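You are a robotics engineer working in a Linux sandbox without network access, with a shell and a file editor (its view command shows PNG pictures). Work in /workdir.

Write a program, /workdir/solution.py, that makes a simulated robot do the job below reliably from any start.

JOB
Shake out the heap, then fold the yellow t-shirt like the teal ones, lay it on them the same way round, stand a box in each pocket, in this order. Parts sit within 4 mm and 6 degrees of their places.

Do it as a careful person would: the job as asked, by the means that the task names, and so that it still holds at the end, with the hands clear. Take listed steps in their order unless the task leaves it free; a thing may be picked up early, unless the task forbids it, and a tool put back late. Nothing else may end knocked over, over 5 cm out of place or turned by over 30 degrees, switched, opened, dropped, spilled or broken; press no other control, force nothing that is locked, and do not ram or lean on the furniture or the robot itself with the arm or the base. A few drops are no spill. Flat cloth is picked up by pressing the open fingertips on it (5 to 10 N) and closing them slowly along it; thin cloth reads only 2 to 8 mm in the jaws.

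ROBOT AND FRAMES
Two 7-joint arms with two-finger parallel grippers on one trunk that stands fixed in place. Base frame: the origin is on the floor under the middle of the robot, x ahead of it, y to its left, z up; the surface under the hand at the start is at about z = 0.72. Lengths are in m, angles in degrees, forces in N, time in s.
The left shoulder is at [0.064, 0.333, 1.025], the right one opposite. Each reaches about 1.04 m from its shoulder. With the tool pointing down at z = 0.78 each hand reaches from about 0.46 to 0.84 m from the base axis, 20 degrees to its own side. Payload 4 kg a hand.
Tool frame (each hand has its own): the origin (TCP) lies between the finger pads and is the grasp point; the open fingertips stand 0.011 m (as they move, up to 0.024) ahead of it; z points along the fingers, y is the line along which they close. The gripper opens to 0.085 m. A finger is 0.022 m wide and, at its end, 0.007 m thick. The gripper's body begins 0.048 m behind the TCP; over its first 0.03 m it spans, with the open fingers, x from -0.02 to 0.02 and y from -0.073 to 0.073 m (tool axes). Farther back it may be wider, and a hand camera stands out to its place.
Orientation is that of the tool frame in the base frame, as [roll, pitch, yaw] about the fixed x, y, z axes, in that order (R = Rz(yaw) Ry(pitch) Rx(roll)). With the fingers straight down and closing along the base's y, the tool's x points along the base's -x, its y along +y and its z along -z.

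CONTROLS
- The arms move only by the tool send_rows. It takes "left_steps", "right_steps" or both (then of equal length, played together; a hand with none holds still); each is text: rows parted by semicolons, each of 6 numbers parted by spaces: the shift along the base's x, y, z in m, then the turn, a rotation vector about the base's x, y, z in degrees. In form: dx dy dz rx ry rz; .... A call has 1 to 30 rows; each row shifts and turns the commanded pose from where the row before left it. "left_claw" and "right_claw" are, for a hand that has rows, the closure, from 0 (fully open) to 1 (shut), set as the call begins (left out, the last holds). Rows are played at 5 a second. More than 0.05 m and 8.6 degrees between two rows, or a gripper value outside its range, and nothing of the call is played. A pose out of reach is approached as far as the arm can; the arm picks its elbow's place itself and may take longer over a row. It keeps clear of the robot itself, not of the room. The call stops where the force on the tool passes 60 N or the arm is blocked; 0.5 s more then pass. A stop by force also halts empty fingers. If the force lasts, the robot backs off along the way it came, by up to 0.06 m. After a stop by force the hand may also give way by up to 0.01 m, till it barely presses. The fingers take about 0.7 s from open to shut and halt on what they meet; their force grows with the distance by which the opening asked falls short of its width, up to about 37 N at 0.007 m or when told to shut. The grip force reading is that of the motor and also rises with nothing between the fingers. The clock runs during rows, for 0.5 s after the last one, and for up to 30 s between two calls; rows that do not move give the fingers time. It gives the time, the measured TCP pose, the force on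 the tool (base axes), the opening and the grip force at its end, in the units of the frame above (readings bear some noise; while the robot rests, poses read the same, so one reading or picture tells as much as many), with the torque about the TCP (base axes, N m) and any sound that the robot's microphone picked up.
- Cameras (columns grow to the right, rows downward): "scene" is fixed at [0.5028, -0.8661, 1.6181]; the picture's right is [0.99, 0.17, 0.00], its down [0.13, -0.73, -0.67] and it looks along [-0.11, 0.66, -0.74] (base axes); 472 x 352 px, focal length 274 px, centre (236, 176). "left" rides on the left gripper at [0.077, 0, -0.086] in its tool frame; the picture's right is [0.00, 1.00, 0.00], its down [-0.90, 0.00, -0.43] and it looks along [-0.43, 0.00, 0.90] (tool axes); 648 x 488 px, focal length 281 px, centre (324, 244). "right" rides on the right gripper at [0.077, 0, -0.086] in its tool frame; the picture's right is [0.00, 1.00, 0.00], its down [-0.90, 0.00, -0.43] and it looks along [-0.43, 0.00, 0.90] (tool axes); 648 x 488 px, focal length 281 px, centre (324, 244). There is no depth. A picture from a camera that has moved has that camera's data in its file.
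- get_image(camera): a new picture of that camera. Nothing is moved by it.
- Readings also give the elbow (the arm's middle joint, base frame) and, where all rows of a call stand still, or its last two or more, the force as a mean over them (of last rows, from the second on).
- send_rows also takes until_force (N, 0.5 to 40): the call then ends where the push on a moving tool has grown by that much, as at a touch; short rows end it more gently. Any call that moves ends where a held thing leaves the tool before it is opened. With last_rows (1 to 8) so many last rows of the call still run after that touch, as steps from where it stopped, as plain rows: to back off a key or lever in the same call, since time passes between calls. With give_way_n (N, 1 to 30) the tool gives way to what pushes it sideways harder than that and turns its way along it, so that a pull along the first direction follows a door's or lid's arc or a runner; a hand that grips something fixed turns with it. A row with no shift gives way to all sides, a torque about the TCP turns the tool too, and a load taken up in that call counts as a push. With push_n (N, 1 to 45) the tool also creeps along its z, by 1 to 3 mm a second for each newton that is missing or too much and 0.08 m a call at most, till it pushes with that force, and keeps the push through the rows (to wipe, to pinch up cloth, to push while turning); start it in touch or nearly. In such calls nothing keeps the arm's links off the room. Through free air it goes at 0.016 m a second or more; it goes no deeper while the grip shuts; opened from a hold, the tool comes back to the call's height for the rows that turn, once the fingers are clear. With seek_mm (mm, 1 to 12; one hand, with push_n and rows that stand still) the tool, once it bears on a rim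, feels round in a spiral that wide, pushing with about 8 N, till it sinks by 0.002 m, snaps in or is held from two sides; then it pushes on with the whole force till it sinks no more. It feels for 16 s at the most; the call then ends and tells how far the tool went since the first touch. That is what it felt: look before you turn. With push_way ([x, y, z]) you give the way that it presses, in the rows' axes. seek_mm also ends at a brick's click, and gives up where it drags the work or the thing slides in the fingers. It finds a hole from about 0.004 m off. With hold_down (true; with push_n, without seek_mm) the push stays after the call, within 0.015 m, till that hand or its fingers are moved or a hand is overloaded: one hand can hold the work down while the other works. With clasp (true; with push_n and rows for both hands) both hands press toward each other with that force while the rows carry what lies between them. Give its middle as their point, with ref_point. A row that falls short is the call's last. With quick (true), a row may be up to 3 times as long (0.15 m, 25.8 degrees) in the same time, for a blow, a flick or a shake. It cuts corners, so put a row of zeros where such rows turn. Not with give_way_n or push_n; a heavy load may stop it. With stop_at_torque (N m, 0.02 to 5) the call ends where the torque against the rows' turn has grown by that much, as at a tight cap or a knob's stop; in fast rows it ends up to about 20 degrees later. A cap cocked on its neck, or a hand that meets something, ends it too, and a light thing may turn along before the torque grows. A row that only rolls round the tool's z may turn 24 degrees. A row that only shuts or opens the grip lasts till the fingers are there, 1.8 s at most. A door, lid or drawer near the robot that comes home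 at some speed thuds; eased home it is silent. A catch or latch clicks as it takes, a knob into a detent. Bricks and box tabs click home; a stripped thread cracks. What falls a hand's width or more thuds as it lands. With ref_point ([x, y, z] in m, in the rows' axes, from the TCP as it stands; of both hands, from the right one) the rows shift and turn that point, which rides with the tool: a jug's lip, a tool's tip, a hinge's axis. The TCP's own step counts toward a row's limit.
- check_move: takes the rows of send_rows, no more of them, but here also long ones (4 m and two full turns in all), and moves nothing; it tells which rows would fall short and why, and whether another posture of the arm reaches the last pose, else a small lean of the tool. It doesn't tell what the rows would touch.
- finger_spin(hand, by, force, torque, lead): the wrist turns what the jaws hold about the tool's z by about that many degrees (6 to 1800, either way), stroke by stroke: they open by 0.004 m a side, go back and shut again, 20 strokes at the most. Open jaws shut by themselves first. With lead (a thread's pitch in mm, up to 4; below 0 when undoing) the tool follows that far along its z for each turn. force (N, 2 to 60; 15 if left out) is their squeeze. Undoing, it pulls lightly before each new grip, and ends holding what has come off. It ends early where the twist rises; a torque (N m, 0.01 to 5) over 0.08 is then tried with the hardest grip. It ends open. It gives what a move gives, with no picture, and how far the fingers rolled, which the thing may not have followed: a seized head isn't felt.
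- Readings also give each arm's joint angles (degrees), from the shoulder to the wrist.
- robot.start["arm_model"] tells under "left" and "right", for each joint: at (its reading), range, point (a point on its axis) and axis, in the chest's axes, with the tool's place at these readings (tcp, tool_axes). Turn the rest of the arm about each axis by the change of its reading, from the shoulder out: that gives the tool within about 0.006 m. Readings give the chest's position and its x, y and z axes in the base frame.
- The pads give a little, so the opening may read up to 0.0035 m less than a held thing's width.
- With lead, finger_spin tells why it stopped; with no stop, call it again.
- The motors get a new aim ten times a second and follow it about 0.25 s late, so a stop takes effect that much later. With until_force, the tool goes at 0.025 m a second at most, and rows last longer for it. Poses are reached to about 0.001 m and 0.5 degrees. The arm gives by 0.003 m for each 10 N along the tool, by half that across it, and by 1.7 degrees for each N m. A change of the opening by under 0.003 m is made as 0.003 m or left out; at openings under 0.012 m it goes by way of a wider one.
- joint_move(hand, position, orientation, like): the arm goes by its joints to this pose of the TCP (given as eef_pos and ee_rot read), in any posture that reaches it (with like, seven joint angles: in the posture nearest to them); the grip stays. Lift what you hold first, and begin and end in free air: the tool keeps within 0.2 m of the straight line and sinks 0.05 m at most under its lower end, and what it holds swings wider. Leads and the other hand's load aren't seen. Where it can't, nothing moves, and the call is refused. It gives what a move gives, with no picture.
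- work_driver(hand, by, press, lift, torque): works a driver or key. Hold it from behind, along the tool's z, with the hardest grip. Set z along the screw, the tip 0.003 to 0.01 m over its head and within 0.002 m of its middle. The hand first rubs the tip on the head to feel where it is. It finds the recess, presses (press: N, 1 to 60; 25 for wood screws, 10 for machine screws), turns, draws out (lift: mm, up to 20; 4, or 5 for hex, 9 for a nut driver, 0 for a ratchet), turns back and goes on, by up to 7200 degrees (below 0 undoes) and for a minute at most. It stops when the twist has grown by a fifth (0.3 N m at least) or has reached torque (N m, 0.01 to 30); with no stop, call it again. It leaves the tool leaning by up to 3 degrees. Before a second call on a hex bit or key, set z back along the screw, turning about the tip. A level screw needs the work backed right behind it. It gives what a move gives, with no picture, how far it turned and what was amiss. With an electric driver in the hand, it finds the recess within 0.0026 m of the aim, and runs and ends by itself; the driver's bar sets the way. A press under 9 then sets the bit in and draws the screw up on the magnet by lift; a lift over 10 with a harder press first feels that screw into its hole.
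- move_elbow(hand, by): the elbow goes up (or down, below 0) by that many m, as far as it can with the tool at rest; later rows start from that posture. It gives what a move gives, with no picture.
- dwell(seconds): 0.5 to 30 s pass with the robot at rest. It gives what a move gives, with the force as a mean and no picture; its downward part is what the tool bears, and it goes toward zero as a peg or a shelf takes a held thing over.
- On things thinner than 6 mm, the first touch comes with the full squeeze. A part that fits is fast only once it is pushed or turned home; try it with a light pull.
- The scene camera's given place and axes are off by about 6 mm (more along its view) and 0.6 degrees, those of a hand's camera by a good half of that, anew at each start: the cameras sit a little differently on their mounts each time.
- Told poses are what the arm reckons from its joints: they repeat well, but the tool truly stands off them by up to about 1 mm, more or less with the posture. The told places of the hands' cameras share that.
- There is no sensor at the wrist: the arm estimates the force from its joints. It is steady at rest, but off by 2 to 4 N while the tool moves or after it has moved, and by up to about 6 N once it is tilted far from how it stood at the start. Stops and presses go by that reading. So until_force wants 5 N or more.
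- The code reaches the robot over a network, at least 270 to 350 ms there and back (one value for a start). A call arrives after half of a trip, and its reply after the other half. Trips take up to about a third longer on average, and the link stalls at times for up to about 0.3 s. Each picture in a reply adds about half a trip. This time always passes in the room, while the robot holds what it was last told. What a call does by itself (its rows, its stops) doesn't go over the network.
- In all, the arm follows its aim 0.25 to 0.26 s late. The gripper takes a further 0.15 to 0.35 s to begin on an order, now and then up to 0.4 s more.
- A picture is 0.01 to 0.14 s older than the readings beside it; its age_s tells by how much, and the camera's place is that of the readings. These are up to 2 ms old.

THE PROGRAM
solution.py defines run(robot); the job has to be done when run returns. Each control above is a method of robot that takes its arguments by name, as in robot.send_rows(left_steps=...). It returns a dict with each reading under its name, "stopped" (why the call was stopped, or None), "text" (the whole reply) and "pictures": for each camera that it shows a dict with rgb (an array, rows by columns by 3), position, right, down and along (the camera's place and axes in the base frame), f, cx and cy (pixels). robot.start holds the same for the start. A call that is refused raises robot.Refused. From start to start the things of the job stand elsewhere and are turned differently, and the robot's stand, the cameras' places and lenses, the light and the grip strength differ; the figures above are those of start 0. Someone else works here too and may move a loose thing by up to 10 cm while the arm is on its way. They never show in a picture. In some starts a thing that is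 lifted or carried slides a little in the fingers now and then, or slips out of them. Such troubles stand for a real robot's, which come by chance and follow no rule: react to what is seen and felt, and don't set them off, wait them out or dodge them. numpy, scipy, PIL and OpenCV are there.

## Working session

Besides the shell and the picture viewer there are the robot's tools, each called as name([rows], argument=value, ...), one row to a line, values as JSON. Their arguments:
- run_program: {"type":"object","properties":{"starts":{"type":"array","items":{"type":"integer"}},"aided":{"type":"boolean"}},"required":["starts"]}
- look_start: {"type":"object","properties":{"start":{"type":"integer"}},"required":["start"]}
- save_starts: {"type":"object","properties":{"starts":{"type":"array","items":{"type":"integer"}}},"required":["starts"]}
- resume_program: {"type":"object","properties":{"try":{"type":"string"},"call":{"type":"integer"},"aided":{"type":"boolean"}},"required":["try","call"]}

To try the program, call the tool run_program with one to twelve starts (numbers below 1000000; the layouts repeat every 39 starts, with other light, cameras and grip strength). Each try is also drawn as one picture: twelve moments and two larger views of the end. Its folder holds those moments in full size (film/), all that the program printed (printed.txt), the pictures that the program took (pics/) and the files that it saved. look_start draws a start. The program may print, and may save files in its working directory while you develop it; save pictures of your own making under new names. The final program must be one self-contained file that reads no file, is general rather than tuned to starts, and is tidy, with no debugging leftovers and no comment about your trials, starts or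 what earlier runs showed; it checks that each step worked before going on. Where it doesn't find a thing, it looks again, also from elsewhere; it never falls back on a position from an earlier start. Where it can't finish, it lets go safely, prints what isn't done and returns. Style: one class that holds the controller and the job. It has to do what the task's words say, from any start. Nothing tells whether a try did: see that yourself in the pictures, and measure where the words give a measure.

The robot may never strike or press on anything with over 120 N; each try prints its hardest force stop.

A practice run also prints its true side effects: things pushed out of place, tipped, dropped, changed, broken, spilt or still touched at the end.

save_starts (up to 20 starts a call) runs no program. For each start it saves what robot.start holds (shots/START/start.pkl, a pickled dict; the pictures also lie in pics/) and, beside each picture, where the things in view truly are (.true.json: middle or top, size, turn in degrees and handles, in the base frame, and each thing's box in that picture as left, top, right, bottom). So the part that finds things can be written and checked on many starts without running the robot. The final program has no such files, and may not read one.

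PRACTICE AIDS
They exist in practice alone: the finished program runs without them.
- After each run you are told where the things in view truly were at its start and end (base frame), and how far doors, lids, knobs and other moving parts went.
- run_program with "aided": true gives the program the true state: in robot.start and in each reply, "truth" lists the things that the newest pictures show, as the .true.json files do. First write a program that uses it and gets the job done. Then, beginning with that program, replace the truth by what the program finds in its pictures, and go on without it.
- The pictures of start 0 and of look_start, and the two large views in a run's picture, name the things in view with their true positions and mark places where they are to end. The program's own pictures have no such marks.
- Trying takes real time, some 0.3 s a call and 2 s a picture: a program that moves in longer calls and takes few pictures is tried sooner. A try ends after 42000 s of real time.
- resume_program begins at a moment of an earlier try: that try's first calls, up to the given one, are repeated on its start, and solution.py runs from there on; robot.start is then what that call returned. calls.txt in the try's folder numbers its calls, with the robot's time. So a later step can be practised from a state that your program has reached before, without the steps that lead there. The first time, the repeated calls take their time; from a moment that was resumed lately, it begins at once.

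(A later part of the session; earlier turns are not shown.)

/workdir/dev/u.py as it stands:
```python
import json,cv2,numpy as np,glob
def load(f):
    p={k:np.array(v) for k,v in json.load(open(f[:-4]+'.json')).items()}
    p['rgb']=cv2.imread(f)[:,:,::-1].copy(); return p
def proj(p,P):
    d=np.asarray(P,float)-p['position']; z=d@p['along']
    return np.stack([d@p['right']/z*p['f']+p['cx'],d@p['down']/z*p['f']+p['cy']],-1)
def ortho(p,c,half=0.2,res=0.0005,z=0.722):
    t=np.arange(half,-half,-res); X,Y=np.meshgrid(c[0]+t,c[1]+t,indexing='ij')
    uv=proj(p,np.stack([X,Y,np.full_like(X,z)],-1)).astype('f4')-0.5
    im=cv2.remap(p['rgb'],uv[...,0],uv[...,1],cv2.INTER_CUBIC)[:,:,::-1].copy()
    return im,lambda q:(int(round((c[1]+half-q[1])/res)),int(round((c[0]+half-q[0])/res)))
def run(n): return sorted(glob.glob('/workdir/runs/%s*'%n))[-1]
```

run_program(starts=[3,8,9,14,27,28,38], aided=true)

```text
start 3: the program ran to its end; ended at 73 s after 24 calls; force stops 0; side effects: none; picture: runs/007_start3/film.png
truly, at the start (base frame, m): yellow t-shirt middle [0.764, 0.536, 0.752], its own corners (two of the hem, then the upper outer ends) [[0.767, 0.457, 0.721], [0.76, 0.529, 0.721], [0.863, 0.584, 0.721], [0.686, 0.482, 0.721]], the middle of its top edge [0.788, 0.62, 0.725], 21% lying open; wafer cube box middle [0.338, -0.485, 0.757], turned 3.0 degrees; wafer cube box middle [0.446, -0.479, 0.757], turned -89.0 degrees; wafer cube box middle [0.509, -0.524, 0.757], turned 10.0 degrees; wafer cube box middle [0.619, -0.462, 0.757], turned 24.0 degrees; wafer cube box middle [0.653, -0.537, 0.755], turned -118.0 degrees; cubes board middle [0.506, -0.478, 0.723], turned -89.0 degrees; prize tray middle [0.51, -0.28, 0.733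], turned -90.0 degrees; folded teal t-shirt middle [0.567, -0.278, 0.755], turned -90.0 degrees; folded teal t-shirt middle [0.57, -0.282, 0.734], turned -90.0 degrees; near empty carton flap middle [0.829, -0.184, 1.004], turned to 212.0 degrees (shut 0.0, open 190.0)
truly, at the end (base frame, m): yellow t-shirt middle [0.679, 0.203, 0.725], its own corners (two of the hem, then the upper outer ends) [[0.483, 0.037, 0.722], [0.468, 0.353, 0.722], [0.766, 0.427, 0.728], [0.818, -0.028, 0.728]], the middle of its top edge [0.714, 0.197, 0.722], 75% lying open; wafer cube box middle [0.338, -0.485, 0.757], turned 3.0 degrees; wafer cube box middle [0.446, -0.479, 0.757], turned -89.0 degrees; wafer cube box middle [0.509, -0.524, 0.757], turned 10.0 degrees; wafer cube box middle [0.619, -0.462, 0.757], turned 24.0 degrees; wafer cube box middle [0.653, -0.537, 0.755], turned -118.0 degrees; barcode reader clear key middle [0.366, 0.538, 0.763], slid to -0.0 (shut 0.0, open 0.002); barcode reader power key middle [0.38, 0.562, 0.763], slid to -0.0 (shut 0.0, open 0.002); barcode reader middle [0.39, 0.54, 0.742], turned -30.0 degrees
truly, parts that move: near empty carton flap turns from 0 (shut) to 190 (open) degrees: 212 at the start, 212 to 212 on the way, 212 at the end; barcode reader power key slides from 0 (shut) to 2 (open) mm: -0 at the start, -0 to -0 on the way, -0 at the end; barcode reader clear key slides from 0 (shut) to 2 (open) mm: -0 at the start, -0 to -0 on the way, -0 at the end

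start 8: the program ran to its end; ended at 72 s after 24 calls; force stops 0; side effects: none; picture: runs/007_start8/film.png
truly, at the start (base frame, m): yellow t-shirt middle [0.707, 0.553, 0.752], its own corners (two of the hem, then the upper outer ends) [[0.698, 0.474, 0.721], [0.703, 0.547, 0.721], [0.813, 0.585, 0.721], [0.622, 0.512, 0.721]], the middle of its top edge [0.744, 0.632, 0.725], 21% lying open; wafer cube box middle [0.324, -0.475, 0.757], turned -92.0 degrees; wafer cube box middle [0.39, -0.475, 0.757], turned -90.0 degrees; wafer cube box middle [0.439, -0.497, 0.757], turned -99.0 degrees; wafer cube box middle [0.546, -0.457, 0.757], turned 30.0 degrees; wafer cube box middle [0.584, -0.537, 0.755], turned -59.0 degrees; cubes board middle [0.45, -0.475, 0.723], turned -90.0 degrees; folded teal t-shirt middle [0.517, -0.278, 0.755], turned -90.0 degrees; folded teal t-shirt middle [0.52, -0.282, 0.734], turned -90.0 degrees; prize tray middle [0.46, -0.28, 0.733], turned -90.0 degrees; strawberry wafer multipack middle [0.801, -0.506, 0.977], turned 87.0 degrees; pandan wafer multipack middle [0.801, -0.509, 0.889], turned 87.0 degrees; left full carton flap middle [0.534, -0.805, 1.122], turned to 243.0 degrees (shut 0.0, open 190.0); near empty carton flap middle [0.779, -0.185, 1.004], turned to 212.0 degrees (shut 0.0, open 190.0); strawberry wafer multipack middle [0.867, -0.508, 0.977], turned 87.0 degrees; pandan wafer multipack middle [0.788, -0.72, 0.889], turned 87.0 degrees
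truly, at the end (base frame, m): yellow t-shirt middle [0.688, 0.12, 0.727], its own corners (two of the hem, then the upper outer ends) [[0.487, -0.029, 0.722], [0.491, 0.287, 0.731], [0.78, 0.331, 0.725], [0.759, -0.067, 0.721]], the middle of its top edge [0.802, 0.084, 0.722], 72% lying open; wafer cube box middle [0.324, -0.475, 0.757], turned -92.0 degrees; wafer cube box middle [0.39, -0.475, 0.757], turned -90.0 degrees; wafer cube box middle [0.439, -0.497, 0.757], turned -99.0 degrees; wafer cube box middle [0.546, -0.457, 0.757], turned 30.0 degrees; wafer cube box middle [0.584, -0.537, 0.755], turned -59.0 degrees; near empty carton flap middle [0.782, -0.183, 1.004], turned to 212.0 degrees (shut 0.0, open 190.0); barcode reader clear key middle [0.316, 0.538, 0.763], slid to -0.0 (shut 0.0, open 0.002); barcode reader power key middle [0.33, 0.562, 0.763], slid to -0.0 (shut 0.0, open 0.002); barcode reader middle [0.34, 0.54, 0.742], turned -30.0 degrees
truly, parts that move: left full carton flap turns from 0 (shut) to 190 (open) degrees: 243 at the start, 243 to 243 on the way, 243 at the end; near empty carton flap turns from 0 (shut) to 190 (open) degrees: 212 at the start, 212 to 212 on the way, 212 at the end; barcode reader power key slides from 0 (shut) to 2 (open) mm: -0 at the start, -0 to -0 on the way, -0 at the end; barcode reader clear key slides from 0 (shut) to 2 (open) mm: -0 at the start, -0 to -0 on the way, -0 at the end; cardboard liner flap turns from 0 (shut) to 93 (open) degrees: 93 at the start, 93 to 93 on the way, 93 at the end

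start 9: the program ran to its end; ended at 74 s after 24 calls; force stops 0; side effects: none; picture: runs/007_start9/film.png
truly, at the start (base frame, m): yellow t-shirt middle [0.73, 0.542, 0.752], its own corners (two of the hem, then the upper outer ends) [[0.747, 0.465, 0.721], [0.728, 0.535, 0.721], [0.82, 0.607, 0.721], [0.663, 0.476, 0.721]], the middle of its top edge [0.74, 0.629, 0.725], 20% lying open; wafer cube box middle [0.332, -0.483, 0.757], turned 173.0 degrees; wafer cube box middle [0.403, -0.505, 0.757], turned -86.0 degrees; wafer cube box middle [0.469, -0.5, 0.757], turned -84.0 degrees; wafer cube box middle [0.528, -0.503, 0.757], turned 75.0 degrees; wafer cube box middle [0.601, -0.491, 0.757], turned -86.0 degrees; left full carton flap middle [0.534, -0.805, 1.122], turned to 243.0 degrees (shut 0.0, open 190.0); cubes board middle [0.463, -0.501, 0.723], turned -86.0 degrees; near empty carton flap middle [0.779, -0.185, 1.004], turned to 212.0 degrees (shut 0.0, open 190.0); pandan wafer multipack middle [0.801, -0.509, 0.889], turned 87.0 degrees; pandan wafer multipack middle [0.788, -0.72, 0.889], turned 87.0 degrees; folded teal t-shirt middle [0.517, -0.278, 0.755], turned -90.0 degrees; folded teal t-shirt middle [0.52, -0.282, 0.734], turned -90.0 degrees; prize tray middle [0.46, -0.28, 0.733], turned -90.0 degrees; blue crate middle [0.926, -0.661, 1.022], turned -93.0 degrees
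truly, at the end (base frame, m): yellow t-shirt middle [0.677, 0.131, 0.726], its own corners (two of the hem, then the upper outer ends) [[0.442, 0.038, 0.723], [0.519, 0.339, 0.722], [0.811, 0.332, 0.728], [0.756, -0.117, 0.735]], the middle of its top edge [0.704, 0.11, 0.723], 75% lying open; wafer cube box middle [0.332, -0.483, 0.757], turned 173.0 degrees; wafer cube box middle [0.403, -0.505, 0.757], turned -86.0 degrees; wafer cube box middle [0.469, -0.5, 0.757], turned -84.0 degrees; wafer cube box middle [0.528, -0.503, 0.757], turned 75.0 degrees; wafer cube box middle [0.601, -0.491, 0.757], turned -86.0 degrees; near empty carton flap middle [0.788, -0.19, 1.0], turned to 218.4 degrees (shut 0.0, open 190.0); barcode reader clear key middle [0.316, 0.538, 0.763], slid to -0.0 (shut 0.0, open 0.002); barcode reader power key middle [0.33, 0.562, 0.763], slid to -0.0 (shut 0.0, open 0.002); barcode reader middle [0.34, 0.54, 0.742], turned -30.0 degrees
truly, parts that move: left full carton flap turns from 0 (shut) to 190 (open) degrees: 243 at the start, 243 to 243 on the way, 243 at the end; near empty carton flap turns from 0 (shut) to 190 (open) degrees: 212 at the start, 212 to 218.5 on the way, 218.4 at the end; barcode reader power key slides from 0 (shut) to 2 (open) mm: -0 at the start, -0 to -0 on the way, -0 at the end; barcode reader clear key slides from 0 (shut) to 2 (open) mm: -0 at the start, -0 to -0 on the way, -0 at the end

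start 14: the program ran to its end; ended at 66 s after 27 calls; force stops 0; side effects: none; picture: runs/007_start14/film.png
truly, at the start (base frame, m): yellow t-shirt middle [0.763, 0.504, 0.752], its own corners (two of the hem, then the upper outer ends) [[0.784, 0.427, 0.721], [0.762, 0.496, 0.721], [0.849, 0.573, 0.721], [0.7, 0.434, 0.721]], the middle of its top edge [0.768, 0.591, 0.725], 21% lying open; wafer cube box middle [0.346, -0.555, 0.757], turned 138.0 degrees; wafer cube box middle [0.418, -0.533, 0.757], turned -78.0 degrees; wafer cube box middle [0.554, -0.573, 0.757], turned -93.0 degrees; wafer cube box middle [0.576, -0.494, 0.757], turned 90.0 degrees; wafer cube box middle [0.638, -0.525, 0.757], turned -90.0 degrees; cubes board middle [0.5, -0.525, 0.723], turned -90.0 degrees; folded teal t-shirt middle [0.567, -0.328, 0.755], turned -90.0 degrees; prize tray middle [0.51, -0.33, 0.733], turned -90.0 degrees; folded teal t-shirt middle [0.57, -0.332, 0.734], turned -90.0 degrees
truly, at the end (base frame, m): yellow t-shirt middle [0.544, 0.222, 0.736], its own corners (two of the hem, then the upper outer ends) [[0.432, 0.321, 0.722], [0.446, 0.19, 0.77], [0.77, 0.251, 0.729], [0.523, 0.161, 0.721]], the middle of its top edge [0.637, 0.225, 0.722], 32% lying open; wafer cube box middle [0.346, -0.555, 0.757], turned 138.0 degrees; wafer cube box middle [0.418, -0.533, 0.757], turned -78.0 degrees; wafer cube box middle [0.554, -0.573, 0.757], turned -93.0 degrees; wafer cube box middle [0.576, -0.494, 0.757], turned 90.0 degrees; wafer cube box middle [0.638, -0.525, 0.757], turned -90.0 degrees; barcode reader clear key middle [0.366, 0.488, 0.763], slid to -0.0 (shut 0.0, open 0.002); barcode reader power key middle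 [0.38, 0.512, 0.763], slid to -0.0 (shut 0.0, open 0.002); barcode reader middle [0.39, 0.49, 0.742], turned -30.0 degrees
truly, parts that move: barcode reader power key slides from 0 (shut) to 2 (open) mm: -0 at the start, -0 to -0 on the way, -0 at the end; barcode reader clear key slides from 0 (shut) to 2 (open) mm: -0 at the start, -0 to -0 on the way, -0 at the end; near empty carton flap turns from 0 (shut) to 190 (open) degrees: 212 at the start, 212 to 212 on the way, 212 at the end

start 27: the program ran to its end; ended at 72 s after 24 calls; force stops 0; side effects: none; picture: runs/007_start27/film.png
truly, at the start (base frame, m): yellow t-shirt middle [0.74, 0.522, 0.752], its own corners (two of the hem, then the upper outer ends) [[0.748, 0.443, 0.721], [0.737, 0.516, 0.721], [0.836, 0.577, 0.721], [0.665, 0.464, 0.721]], the middle of its top edge [0.758, 0.608, 0.725], 21% lying open; wafer cube box middle [0.373, -0.514, 0.757], turned 22.0 degrees; wafer cube box middle [0.447, -0.506, 0.757], turned 69.0 degrees; wafer cube box middle [0.514, -0.494, 0.757], turned -20.0 degrees; wafer cube box middle [0.571, -0.503, 0.757], turned -99.0 degrees; wafer cube box middle [0.563, -0.57, 0.754], turned 179.0 degrees; cubes board middle [0.499, -0.494, 0.723], turned -97.0 degrees; folded teal t-shirt middle [0.567, -0.278, 0.755], turned -90.0 degrees; prize tray middle [0.51, -0.28, 0.733], turned -90.0 degrees; folded teal t-shirt middle [0.57, -0.282, 0.734], turned -90.0 degrees; strawberry wafer multipack middle [0.851, -0.506, 0.977], turned 87.0 degrees; pandan wafer multipack middle [0.851, -0.508, 0.889], turned 87.0 degrees; near empty carton flap middle [0.829, -0.184, 1.004], turned to 212.0 degrees (shut 0.0, open 190.0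)
truly, at the end (base frame, m): yellow t-shirt middle [0.472, 0.145, 0.728], its own corners (two of the hem, then the upper outer ends) [[0.494, 0.091, 0.735], [0.414, -0.031, 0.722], [0.665, 0.034, 0.726], [0.352, 0.352, 0.735]], the middle of its top edge [0.588, 0.277, 0.727], 67% lying open; wafer cube box middle [0.373, -0.514, 0.757], turned 22.0 degrees; wafer cube box middle [0.447, -0.506, 0.757], turned 69.0 degrees; wafer cube box middle [0.514, -0.494, 0.757], turned -20.0 degrees; wafer cube box middle [0.571, -0.503, 0.757], turned -99.0 degrees; wafer cube box middle [0.563, -0.57, 0.754], turned 179.0 degrees; barcode reader clear key middle [0.366, 0.538, 0.763], slid to -0.0 (shut 0.0, open 0.002); barcode reader power key middle [0.38, 0.562, 0.763], slid to -0.0 (shut 0.0, open 0.002); barcode reader middle [0.39, 0.54, 0.742], turned -30.0 degrees
truly, parts that move: near empty carton flap turns from 0 (shut) to 190 (open) degrees: 212 at the start, 212 to 212 on the way, 212 at the end; barcode reader power key slides from 0 (shut) to 2 (open) mm: -0 at the start, -0 to -0 on the way, -0 at the end; barcode reader clear key slides from 0 (shut) to 2 (open) mm: -0 at the start, -0 to -0 on the way, -0 at the end

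start 28: the program ran to its end; ended at 77 s after 24 calls; force stops 0; side effects: none; picture: runs/007_start28/film.png
truly, at the start (base frame, m): yellow t-shirt middle [0.766, 0.524, 0.752], its own corners (two of the hem, then the upper outer ends) [[0.799, 0.452, 0.721], [0.766, 0.517, 0.721], [0.84, 0.606, 0.721], [0.715, 0.445, 0.721]], the middle of its top edge [0.757, 0.611, 0.725], 21% lying open; wafer cube box middle [0.374, -0.475, 0.757], turned -92.0 degrees; wafer cube box middle [0.44, -0.507, 0.757], turned 176.0 degrees; wafer cube box middle [0.506, -0.475, 0.757], turned -88.0 degrees; wafer cube box middle [0.651, -0.449, 0.757], turned -121.0 degrees; wafer cube box middle [0.663, -0.516, 0.757], turned 3.0 degrees; folded teal t-shirt middle [0.567, -0.278, 0.755], turned -90.0 degrees; folded teal t-shirt middle [0.57, -0.282, 0.734], turned -90.0 degrees; cubes board middle [0.5, -0.475, 0.723], turned -90.0 degrees; prize tray middle [0.51, -0.28, 0.733], turned -90.0 degrees; strawberry wafer multipack middle [0.851, -0.506, 0.977], turned 87.0 degrees; near empty carton flap middle [0.829, -0.184, 1.004], turned to 212.0 degrees (shut 0.0, open 190.0); pandan wafer multipack middle [0.851, -0.508, 0.889], turned 87.0 degrees; strawberry wafer multipack middle [0.917, -0.508, 0.977], turned 87.0 degrees
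truly, at the end (base frame, m): yellow t-shirt middle [0.444, 0.125, 0.727], its own corners (two of the hem, then the upper outer ends) [[0.537, 0.127, 0.722], [0.429, -0.031, 0.722], [0.593, -0.026, 0.729], [0.348, 0.372, 0.721]], the middle of its top edge [0.559, 0.225, 0.722], 60% lying open; wafer cube box middle [0.374, -0.475, 0.757], turned -92.0 degrees; wafer cube box middle [0.44, -0.507, 0.757], turned 176.0 degrees; wafer cube box middle [0.506, -0.475, 0.757], turned -88.0 degrees; wafer cube box middle [0.651, -0.449, 0.757], turned -121.0 degrees; wafer cube box middle [0.663, -0.516, 0.757], turned 3.0 degrees; barcode reader clear key middle [0.366, 0.538, 0.763], slid to -0.0 (shut 0.0, open 0.002); barcode reader power key middle [0.38, 0.562, 0.763], slid to -0.0 (shut 0.0, open 0.002); barcode reader middle [0.39, 0.54, 0.742], turned -30.0 degrees
truly, parts that move: near empty carton flap turns from 0 (shut) to 190 (open) degrees: 212 at the start, 212 to 212 on the way, 212 at the end; barcode reader power key slides from 0 (shut) to 2 (open) mm: -0 at the start, -0 to -0 on the way, -0 at the end; barcode reader clear key slides from 0 (shut) to 2 (open) mm: -0 at the start, -0 to -0 on the way, -0 at the end

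start 38: the program ran to its end; ended at 72 s after 24 calls; force stops 0; side effects: none; picture: runs/007_start38/film.png
truly, at the start (base frame, m): yellow t-shirt middle [0.702, 0.532, 0.752], its own corners (two of the hem, then the upper outer ends) [[0.694, 0.453, 0.721], [0.698, 0.526, 0.721], [0.808, 0.566, 0.721], [0.618, 0.49, 0.721]], the middle of its top edge [0.738, 0.612, 0.725], 21% lying open; wafer cube box middle [0.324, -0.475, 0.757], turned -92.0 degrees; wafer cube box middle [0.423, -0.504, 0.757], turned -50.0 degrees; wafer cube box middle [0.503, -0.46, 0.757], turned -176.0 degrees; wafer cube box middle [0.522, -0.541, 0.755], turned 126.0 degrees; wafer cube box middle [0.621, -0.536, 0.755], turned -71.0 degrees; folded teal t-shirt middle [0.517, -0.278, 0.755], turned -90.0 degrees; cubes board middle [0.45, -0.475, 0.723], turned -90.0 degrees; folded teal t-shirt middle [0.52, -0.282, 0.734], turned -90.0 degrees; prize tray middle [0.46, -0.28, 0.733], turned -90.0 degrees; strawberry wafer multipack middle [0.801, -0.506, 0.977], turned 87.0 degrees; near empty carton flap middle [0.779, -0.185, 1.004], turned to 212.0 degrees (shut 0.0, open 190.0); pandan wafer multipack middle [0.801, -0.509, 0.889], turned 87.0 degrees; left full carton flap middle [0.534, -0.805, 1.122], turned to 243.0 degrees (shut 0.0, open 190.0)
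truly, at the end (base frame, m): yellow t-shirt middle [0.407, 0.141, 0.732], its own corners (two of the hem, then the upper outer ends) [[0.453, 0.1, 0.722], [0.412, -0.098, 0.724], [0.406, -0.037, 0.728], [0.361, 0.391, 0.733]], the middle of its top edge [0.497, 0.188, 0.722], 38% lying open; wafer cube box middle [0.324, -0.475, 0.757], turned -92.0 degrees; wafer cube box middle [0.423, -0.504, 0.757], turned -50.0 degrees; wafer cube box middle [0.503, -0.46, 0.757], turned -176.0 degrees; wafer cube box middle [0.522, -0.541, 0.755], turned 126.0 degrees; wafer cube box middle [0.621, -0.536, 0.755], turned -71.0 degrees; near empty carton flap middle [0.779, -0.185, 1.004], turned to 212.0 degrees (shut 0.0, open 190.0); barcode reader clear key middle [0.316, 0.538, 0.763], slid to -0.0 (shut 0.0, open 0.002); barcode reader power key middle [0.33, 0.562, 0.763], slid to -0.0 (shut 0.0, open 0.002); barcode reader middle [0.34, 0.54, 0.742], turned -30.0 degrees
truly, parts that move: near empty carton flap turns from 0 (shut) to 190 (open) degrees: 212 at the start, 212 to 212 on the way, 212 at the end; left full carton flap turns from 0 (shut) to 190 (open) degrees: 243 at the start, 243 to 243 on the way, 243 at the end; barcode reader power key slides from 0 (shut) to 2 (open) mm: -0 at the start, -0 to -0 on the way, -0 at the end; barcode reader clear key slides from 0 (shut) to 2 (open) mm: -0 at the start, -0 to -0 on the way, -0 at the end
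```

```bash
cd /workdir; ls runs/007_start3; for d in runs/007*; do echo $d; grep -E "apart|truth|^end|^taut" $(find $d -name log.txt) | cut -c1-200; done
```

```text
calls.txt
film
film.png
log.txt
pics
printed.txt
solution.py
runs/007_start14
   truth [[0.505, -0.145, 0.77], [0.53, -0.163, 0.923], [0.557, -0.094, 1.207], [0.626, -0.099, 0.779]] neck [0.543, -0.028, 1.008] open 0.1 top 1.23
   truth [[0.504, -0.144, 0.768], [0.529, -0.163, 0.921], [0.556, -0.095, 1.205], [0.627, -0.099, 0.777]] neck [0.542, -0.029, 1.006] open 0.1 top 1.228
apart 0.2266341104070612
taut t=52.0 real=328 stop None
apart 0.2822128827194212
   truth [[0.479, 0.265, 0.722], [0.482, 0.226, 0.871], [0.556, 0.254, 1.171], [0.593, 0.21, 0.729]] neck [0.598, 0.308, 0.964] open 0.1 top 1.187
   truth [[0.432, 0.321, 0.722], [0.446, 0.19, 0.77], [0.77, 0.251, 0.729], [0.523, 0.161, 0.721]] neck [0.637, 0.225, 0.722] open 0.32 top 0.778
end t=64.1 real=471 stop None
runs/007_start27
   truth [[0.53, -0.082, 0.892], [0.56, -0.18, 0.731], [0.559, -0.106, 0.749], [0.556, -0.104, 1.217]] neck [0.613, -0.076, 0.97] open 0.13 top 1.225
   truth [[0.48, 0.115, 0.726], [0.614, -0.057, 0.722], [0.579, 0.019, 0.723], [0.55, 0.392, 0.748]] neck [0.535, 0.215, 0.734] open 0.39 top 0.762
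apart 0.38060118234183143
taut t=57.6 real=416 stop None
apart 0.4357125366948392
   truth [[0.521, 0.083, 1.015], [0.513, -0.048, 1.094], [0.579, 0.036, 0.875], [0.551, 0.372, 1.177]] neck [0.576, 0.268, 0.952] open 0.23 top 1.19
   truth [[0.494, 0.091, 0.735], [0.414, -0.031, 0.722], [0.665, 0.034, 0.726], [0.352, 0.352, 0.735]] neck [0.588, 0.277, 0.727] open 0.67 top 0.755
end t=70.2 real=506 stop None
runs/007_start28
   truth [[0.566, -0.041, 0.889], [0.506, -0.131, 0.723], [0.582, -0.073, 0.746], [0.56, -0.101, 1.202]] neck [0.611, -0.136, 0.974] open 0.12 top 1.221
   truth [[0.503, 0.124, 0.722], [0.522, -0.021, 0.722], [0.611, 0.018, 0.73], [0.551, 0.4, 0.73]] neck [0.648, 0.196, 0.722] open 0.41 top 0.764
apart 0.38835851992714154
taut t=63.4 real=480 stop None
apart 0.44311361282603323
   truth [[0.536, 0.125, 0.976], [0.5, -0.073, 1.085], [0.581, -0.021, 0.952], [0.554, 0.38, 1.161]] neck [0.585, 0.223, 0.992] open 0.21 top 1.184
   truth [[0.537, 0.127, 0.722], [0.429, -0.031, 0.722], [0.593, -0.026, 0.729], [0.348, 0.372, 0.721]] neck [0.559, 0.225, 0.722] open 0.6 top 0.744
end t=75.5 real=551 stop None
runs/007_start3
   truth [[0.555, -0.037, 0.769], [0.503, -0.067, 0.916], [0.56, -0.102, 1.212], [0.562, -0.162, 0.779]] neck [0.637, -0.102, 1.016] open 0.11 top 1.231
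   truth [[0.575, 0.104, 0.721], [0.54, 0.149, 0.722], [0.552, 0.398, 0.742], [0.545, -0.061, 0.726]] neck [0.622, 0.166, 0.722] open 0.37 top 0.77
apart 0.4616576653755464
taut t=59.2 real=448 stop None
apart 0.5162197329342012
   truth [[0.553, 0.057, 0.87], [0.55, 0.336, 0.893], [0.554, 0.418, 1.172], [0.553, -0.1, 1.177]] neck [0.572, 0.166, 1.112] open 0.13 top 1.193
   truth [[0.483, 0.037, 0.722], [0.468, 0.353, 0.722], [0.766, 0.427, 0.728], [0.818, -0.028, 0.728]] neck [0.714, 0.197, 0.722] open 0.75 top 0.75
end t=71.3 real=526 stop None
runs/007_start38
   truth [[0.532, -0.095, 0.914], [0.59, -0.172, 0.753], [0.567, -0.129, 0.772], [0.558, -0.099, 1.223]] neck [0.608, -0.073, 0.985] open 0.12 top 1.229
   truth [[0.459, 0.101, 0.722], [0.622, -0.055, 0.722], [0.571, 0.004, 0.721], [0.549, 0.393, 0.753]] neck [0.542, 0.208, 0.737] open 0.39 top 0.761
apart 0.395722200539722
taut t=58.7 real=470 stop None
apart 0.45061940257192734
   truth [[0.511, 0.084, 1.04], [0.539, -0.115, 1.114], [0.558, -0.067, 1.136], [0.552, 0.381, 1.182]] neck [0.575, 0.163, 1.056] open 0.23 top 1.189
   truth [[0.453, 0.1, 0.722], [0.412, -0.098, 0.724], [0.406, -0.037, 0.728], [0.361, 0.391, 0.733]] neck [0.497, 0.188, 0.722] open 0.38 top 0.758
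end t=70.7 real=561 stop None
runs/007_start8
   truth [[0.533, -0.158, 0.764], [0.573, -0.173, 0.916], [0.559, -0.098, 1.215], [0.607, -0.102, 0.781]] neck [0.623, -0.188, 1.015] open 0.1 top 1.232
   truth [[0.505, -0.038, 0.722], [0.516, 0.078, 0.765], [0.551, 0.399, 0.745], [0.602, 0.033, 0.721]] neck [0.615, 0.168, 0.737] open 0.34 top 0.79
apart 0.37056548679012186
taut t=59.1 real=492 stop stopped in row 7 (left hand): the force on the tool changed by as much as was asked; the commanded pose now lies on the row's line, as far along as the tool got
apart 0.42382933668302125
   truth [[0.551, -0.015, 0.889], [0.541, 0.285, 0.885], [0.554, 0.372, 1.176], [0.566, -0.07, 1.146]] neck [0.592, 0.107, 1.172] open 0.16 top 1.192
   truth [[0.487, -0.029, 0.722], [0.491, 0.287, 0.731], [0.78, 0.331, 0.725], [0.759, -0.067, 0.721]] neck [0.802, 0.084, 0.722] open 0.72 top 0.752
end t=70.6 real=596 stop None
runs/007_start9
   truth [[0.541, -0.076, 0.756], [0.511, -0.07, 0.908], [0.561, -0.098, 1.213], [0.516, -0.198, 0.781]] neck [0.606, -0.115, 1.005] open 0.11 top 1.227
   truth [[0.534, 0.079, 0.721], [0.564, 0.149, 0.722], [0.551, 0.402, 0.742], [0.492, -0.06, 0.728]] neck [0.605, 0.16, 0.727] open 0.38 top 0.764
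apart 0.46224042445463376
taut t=60.9 real=447 stop None
apart 0.5158054627209664
   truth [[0.544, 0.05, 0.873], [0.552, 0.333, 0.892], [0.553, 0.425, 1.172], [0.552, -0.099, 1.179]] neck [0.574, 0.167, 1.112] open 0.14 top 1.194
   truth [[0.442, 0.038, 0.723], [0.519, 0.339, 0.722], [0.811, 0.332, 0.728], [0.756, -0.117, 0.735]] neck [0.704, 0.11, 0.723] open 0.75 top 0.748
end t=72.4 real=527 stop None
```

```bash
cd /workdir; python3 - <<'E'
import cv2,glob,numpy as np
rows=[]
for s in (3,9,8,27):
    d=f'runs/007_start{s}/pics/'
    L=sorted(glob.glob(d+'*left.png')); R=sorted(glob.glob(d+'*right.png')); S=sorted(glob.glob(d+'*scene.png'))
    rows.append(np.hstack([cv2.resize(cv2.imread(f),(480,360),interpolation=cv2.INTER_AREA) for f in (R[1],S[2],R[-1],S[-1])]))
cv2.imwrite('dev/a.png',np.vstack(rows))
E
```

```text
(no output)
```

View /workdir/dev/a.png

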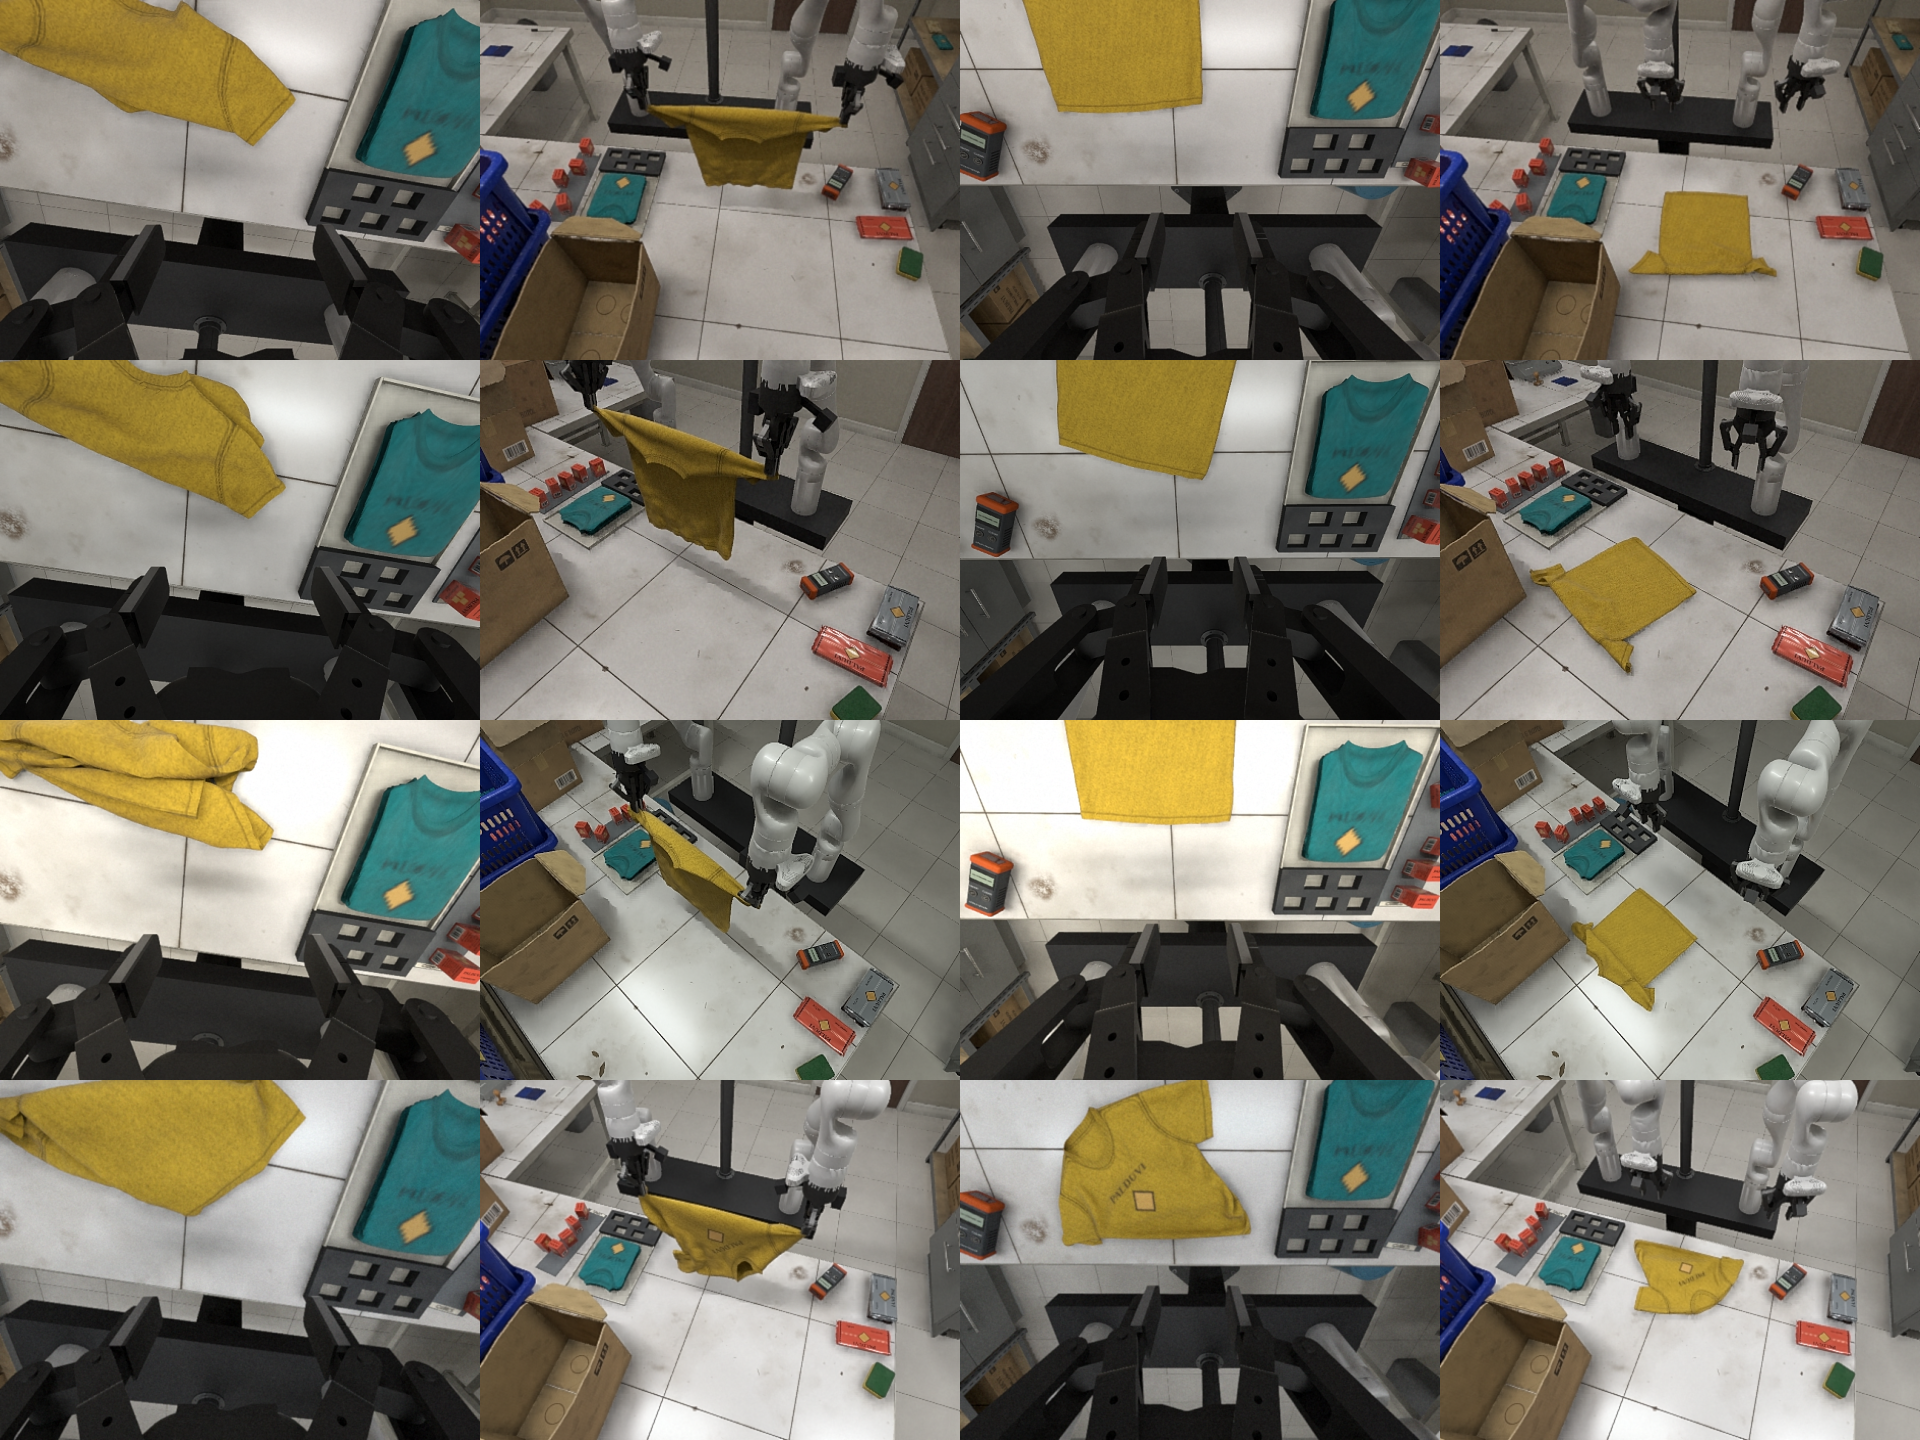

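```bash
cd /workdir/dev; python3 -c "
from u import *
ims=[]
for s,cam,k,c in ((3,'left',-1,[0.62,0.2]),(9,'right',1,[0.55,0.12]),(27,'right',-1,[0.48,0.15]),(8,'left',-1,[0.62,0.14])):
    p=load(sorted(glob.glob(f'../runs/007_start{s}/pics/*{cam}.png'))[k])
    im,f=ortho(p,c,0.3,0.0008)
    for x in np.arange(0.2,1.0,0.1):
        for y in np.arange(-0.2,0.6,0.1): cv2.circle(im,f((x,y)),2,(255,0,0),-1)
    ims.append(im[:750,:750])
cv2.imwrite('a.png',np.vstack([np.hstack(ims[:2]),np.hstack(ims[2:])]))"; grep -A2 -E "^(touch|shut|taut|flat)" ../runs/007_start3/log.txt | cut -c1-170
```

```text
touch t=22.2 real=38 stop stopped in row 4 (left hand): the force on the tool changed by as much as was asked; the commanded pose now lies on the row's line, as far along
    left [0.8512, 0.5876, 0.7477] [-180.0, -28.3, 18.1] F [0.9, 0.9, 3.7] gap 0.0357 0.4 j [-12.0, 72.6, 19.8, 43.5, -27.3, 38.5, 12.7]
    right [0.4499, -0.2998, 1.1001] [179.9, 0.1, 20.0] F [-0.9, -0.7, 0.8] gap 0.0851 0.1 j [-12.0, 11.9, -20.8, 83.9, 4.3, 85.0, 11.3]
shut t=28.8 real=121 stop None
    left [0.8551, 0.5888, 0.7484] [-179.9, -28.6, 18.0] F [1.0, 1.3, 8.5] gap 0.0056 6.2 j [-12.0, 73.1, 20.0, 42.3, -27.1, 38.8, 12.4]
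    right [0.4497, -0.2999, 1.1002] [179.9, 0.1, 20.0] F [-1.3, -0.9, 0.5] gap 0.0851 0.0 j [-12.0, 11.9, -20.8, 83.9, 4.3, 85.0, 11.3]
--
touch t=49.9 real=323 stop stopped in row 5 (right hand): the force on the tool changed by as much as was asked; the commanded pose now lies on the row's line, as far alo
    left [0.5506, 0.4011, 0.7704] [179.8, 0.4, 90.1] F [2.1, -2.1, 1.3] gap 0.0053 5.6 j [7.6, 46.7, 26.0, 96.8, -28.5, 43.1, -57.6]
    right [0.5458, -0.0603, 0.7455] [-179.9, -0.2, 90.1] F [-1.3, -0.2, 2.0] gap 0.0357 0.4 j [10.6, 58.5, -34.2, 81.8, 37.6, 51.3, 34.2]
shut t=53.2 real=372 stop None
    left [0.5505, 0.401, 0.7705] [179.8, 0.4, 90.1] F [2.0, -2.1, 1.2] gap 0.0053 5.6 j [7.6, 46.7, 26.0, 96.8, -28.5, 43.1, -57.6]
    right [0.5459, -0.06, 0.7463] [179.9, -0.2, 90.1] F [-1.8, -1.8, 6.5] gap 0.0021 30.3 j [10.7, 58.4, -34.2, 81.9, 37.6, 51.2, 34.1]
--
taut t=59.2 real=448 stop None
    left [0.5506, 0.4206, 1.1998] [176.0, -0.4, 90.1] F [1.0, -4.6, 1.1] gap 0.0053 5.6 j [5.3, 26.5, 34.9, 46.5, -17.0, 106.6, -69.4]
    right [0.5495, -0.1006, 1.1954] [171.3, -4.7, 90.1] F [-0.3, 1.5, -0.8] gap 0.0021 29.2 j [7.2, 31.4, -43.5, 43.7, 24.3, 101.1, 52.4]
--
flat t=65.1 real=507 stop None
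    left [0.7596, 0.4177, 0.7558] [178.4, -0.4, 89.9] F [1.0, -1.9, 1.4] gap 0.0053 5.5 j [0.2, 71.7, 26.8, 38.1, -26.6, 72.3, -73.1]
    right [0.7603, -0.0979, 0.7565] [172.1, -2.7, 90.3] F [-0.1, 1.3, 1.4] gap 0.0021 30.2 j [9.4, 74.0, -34.1, 37.9, 35.7, 66.1, 59.3]
```

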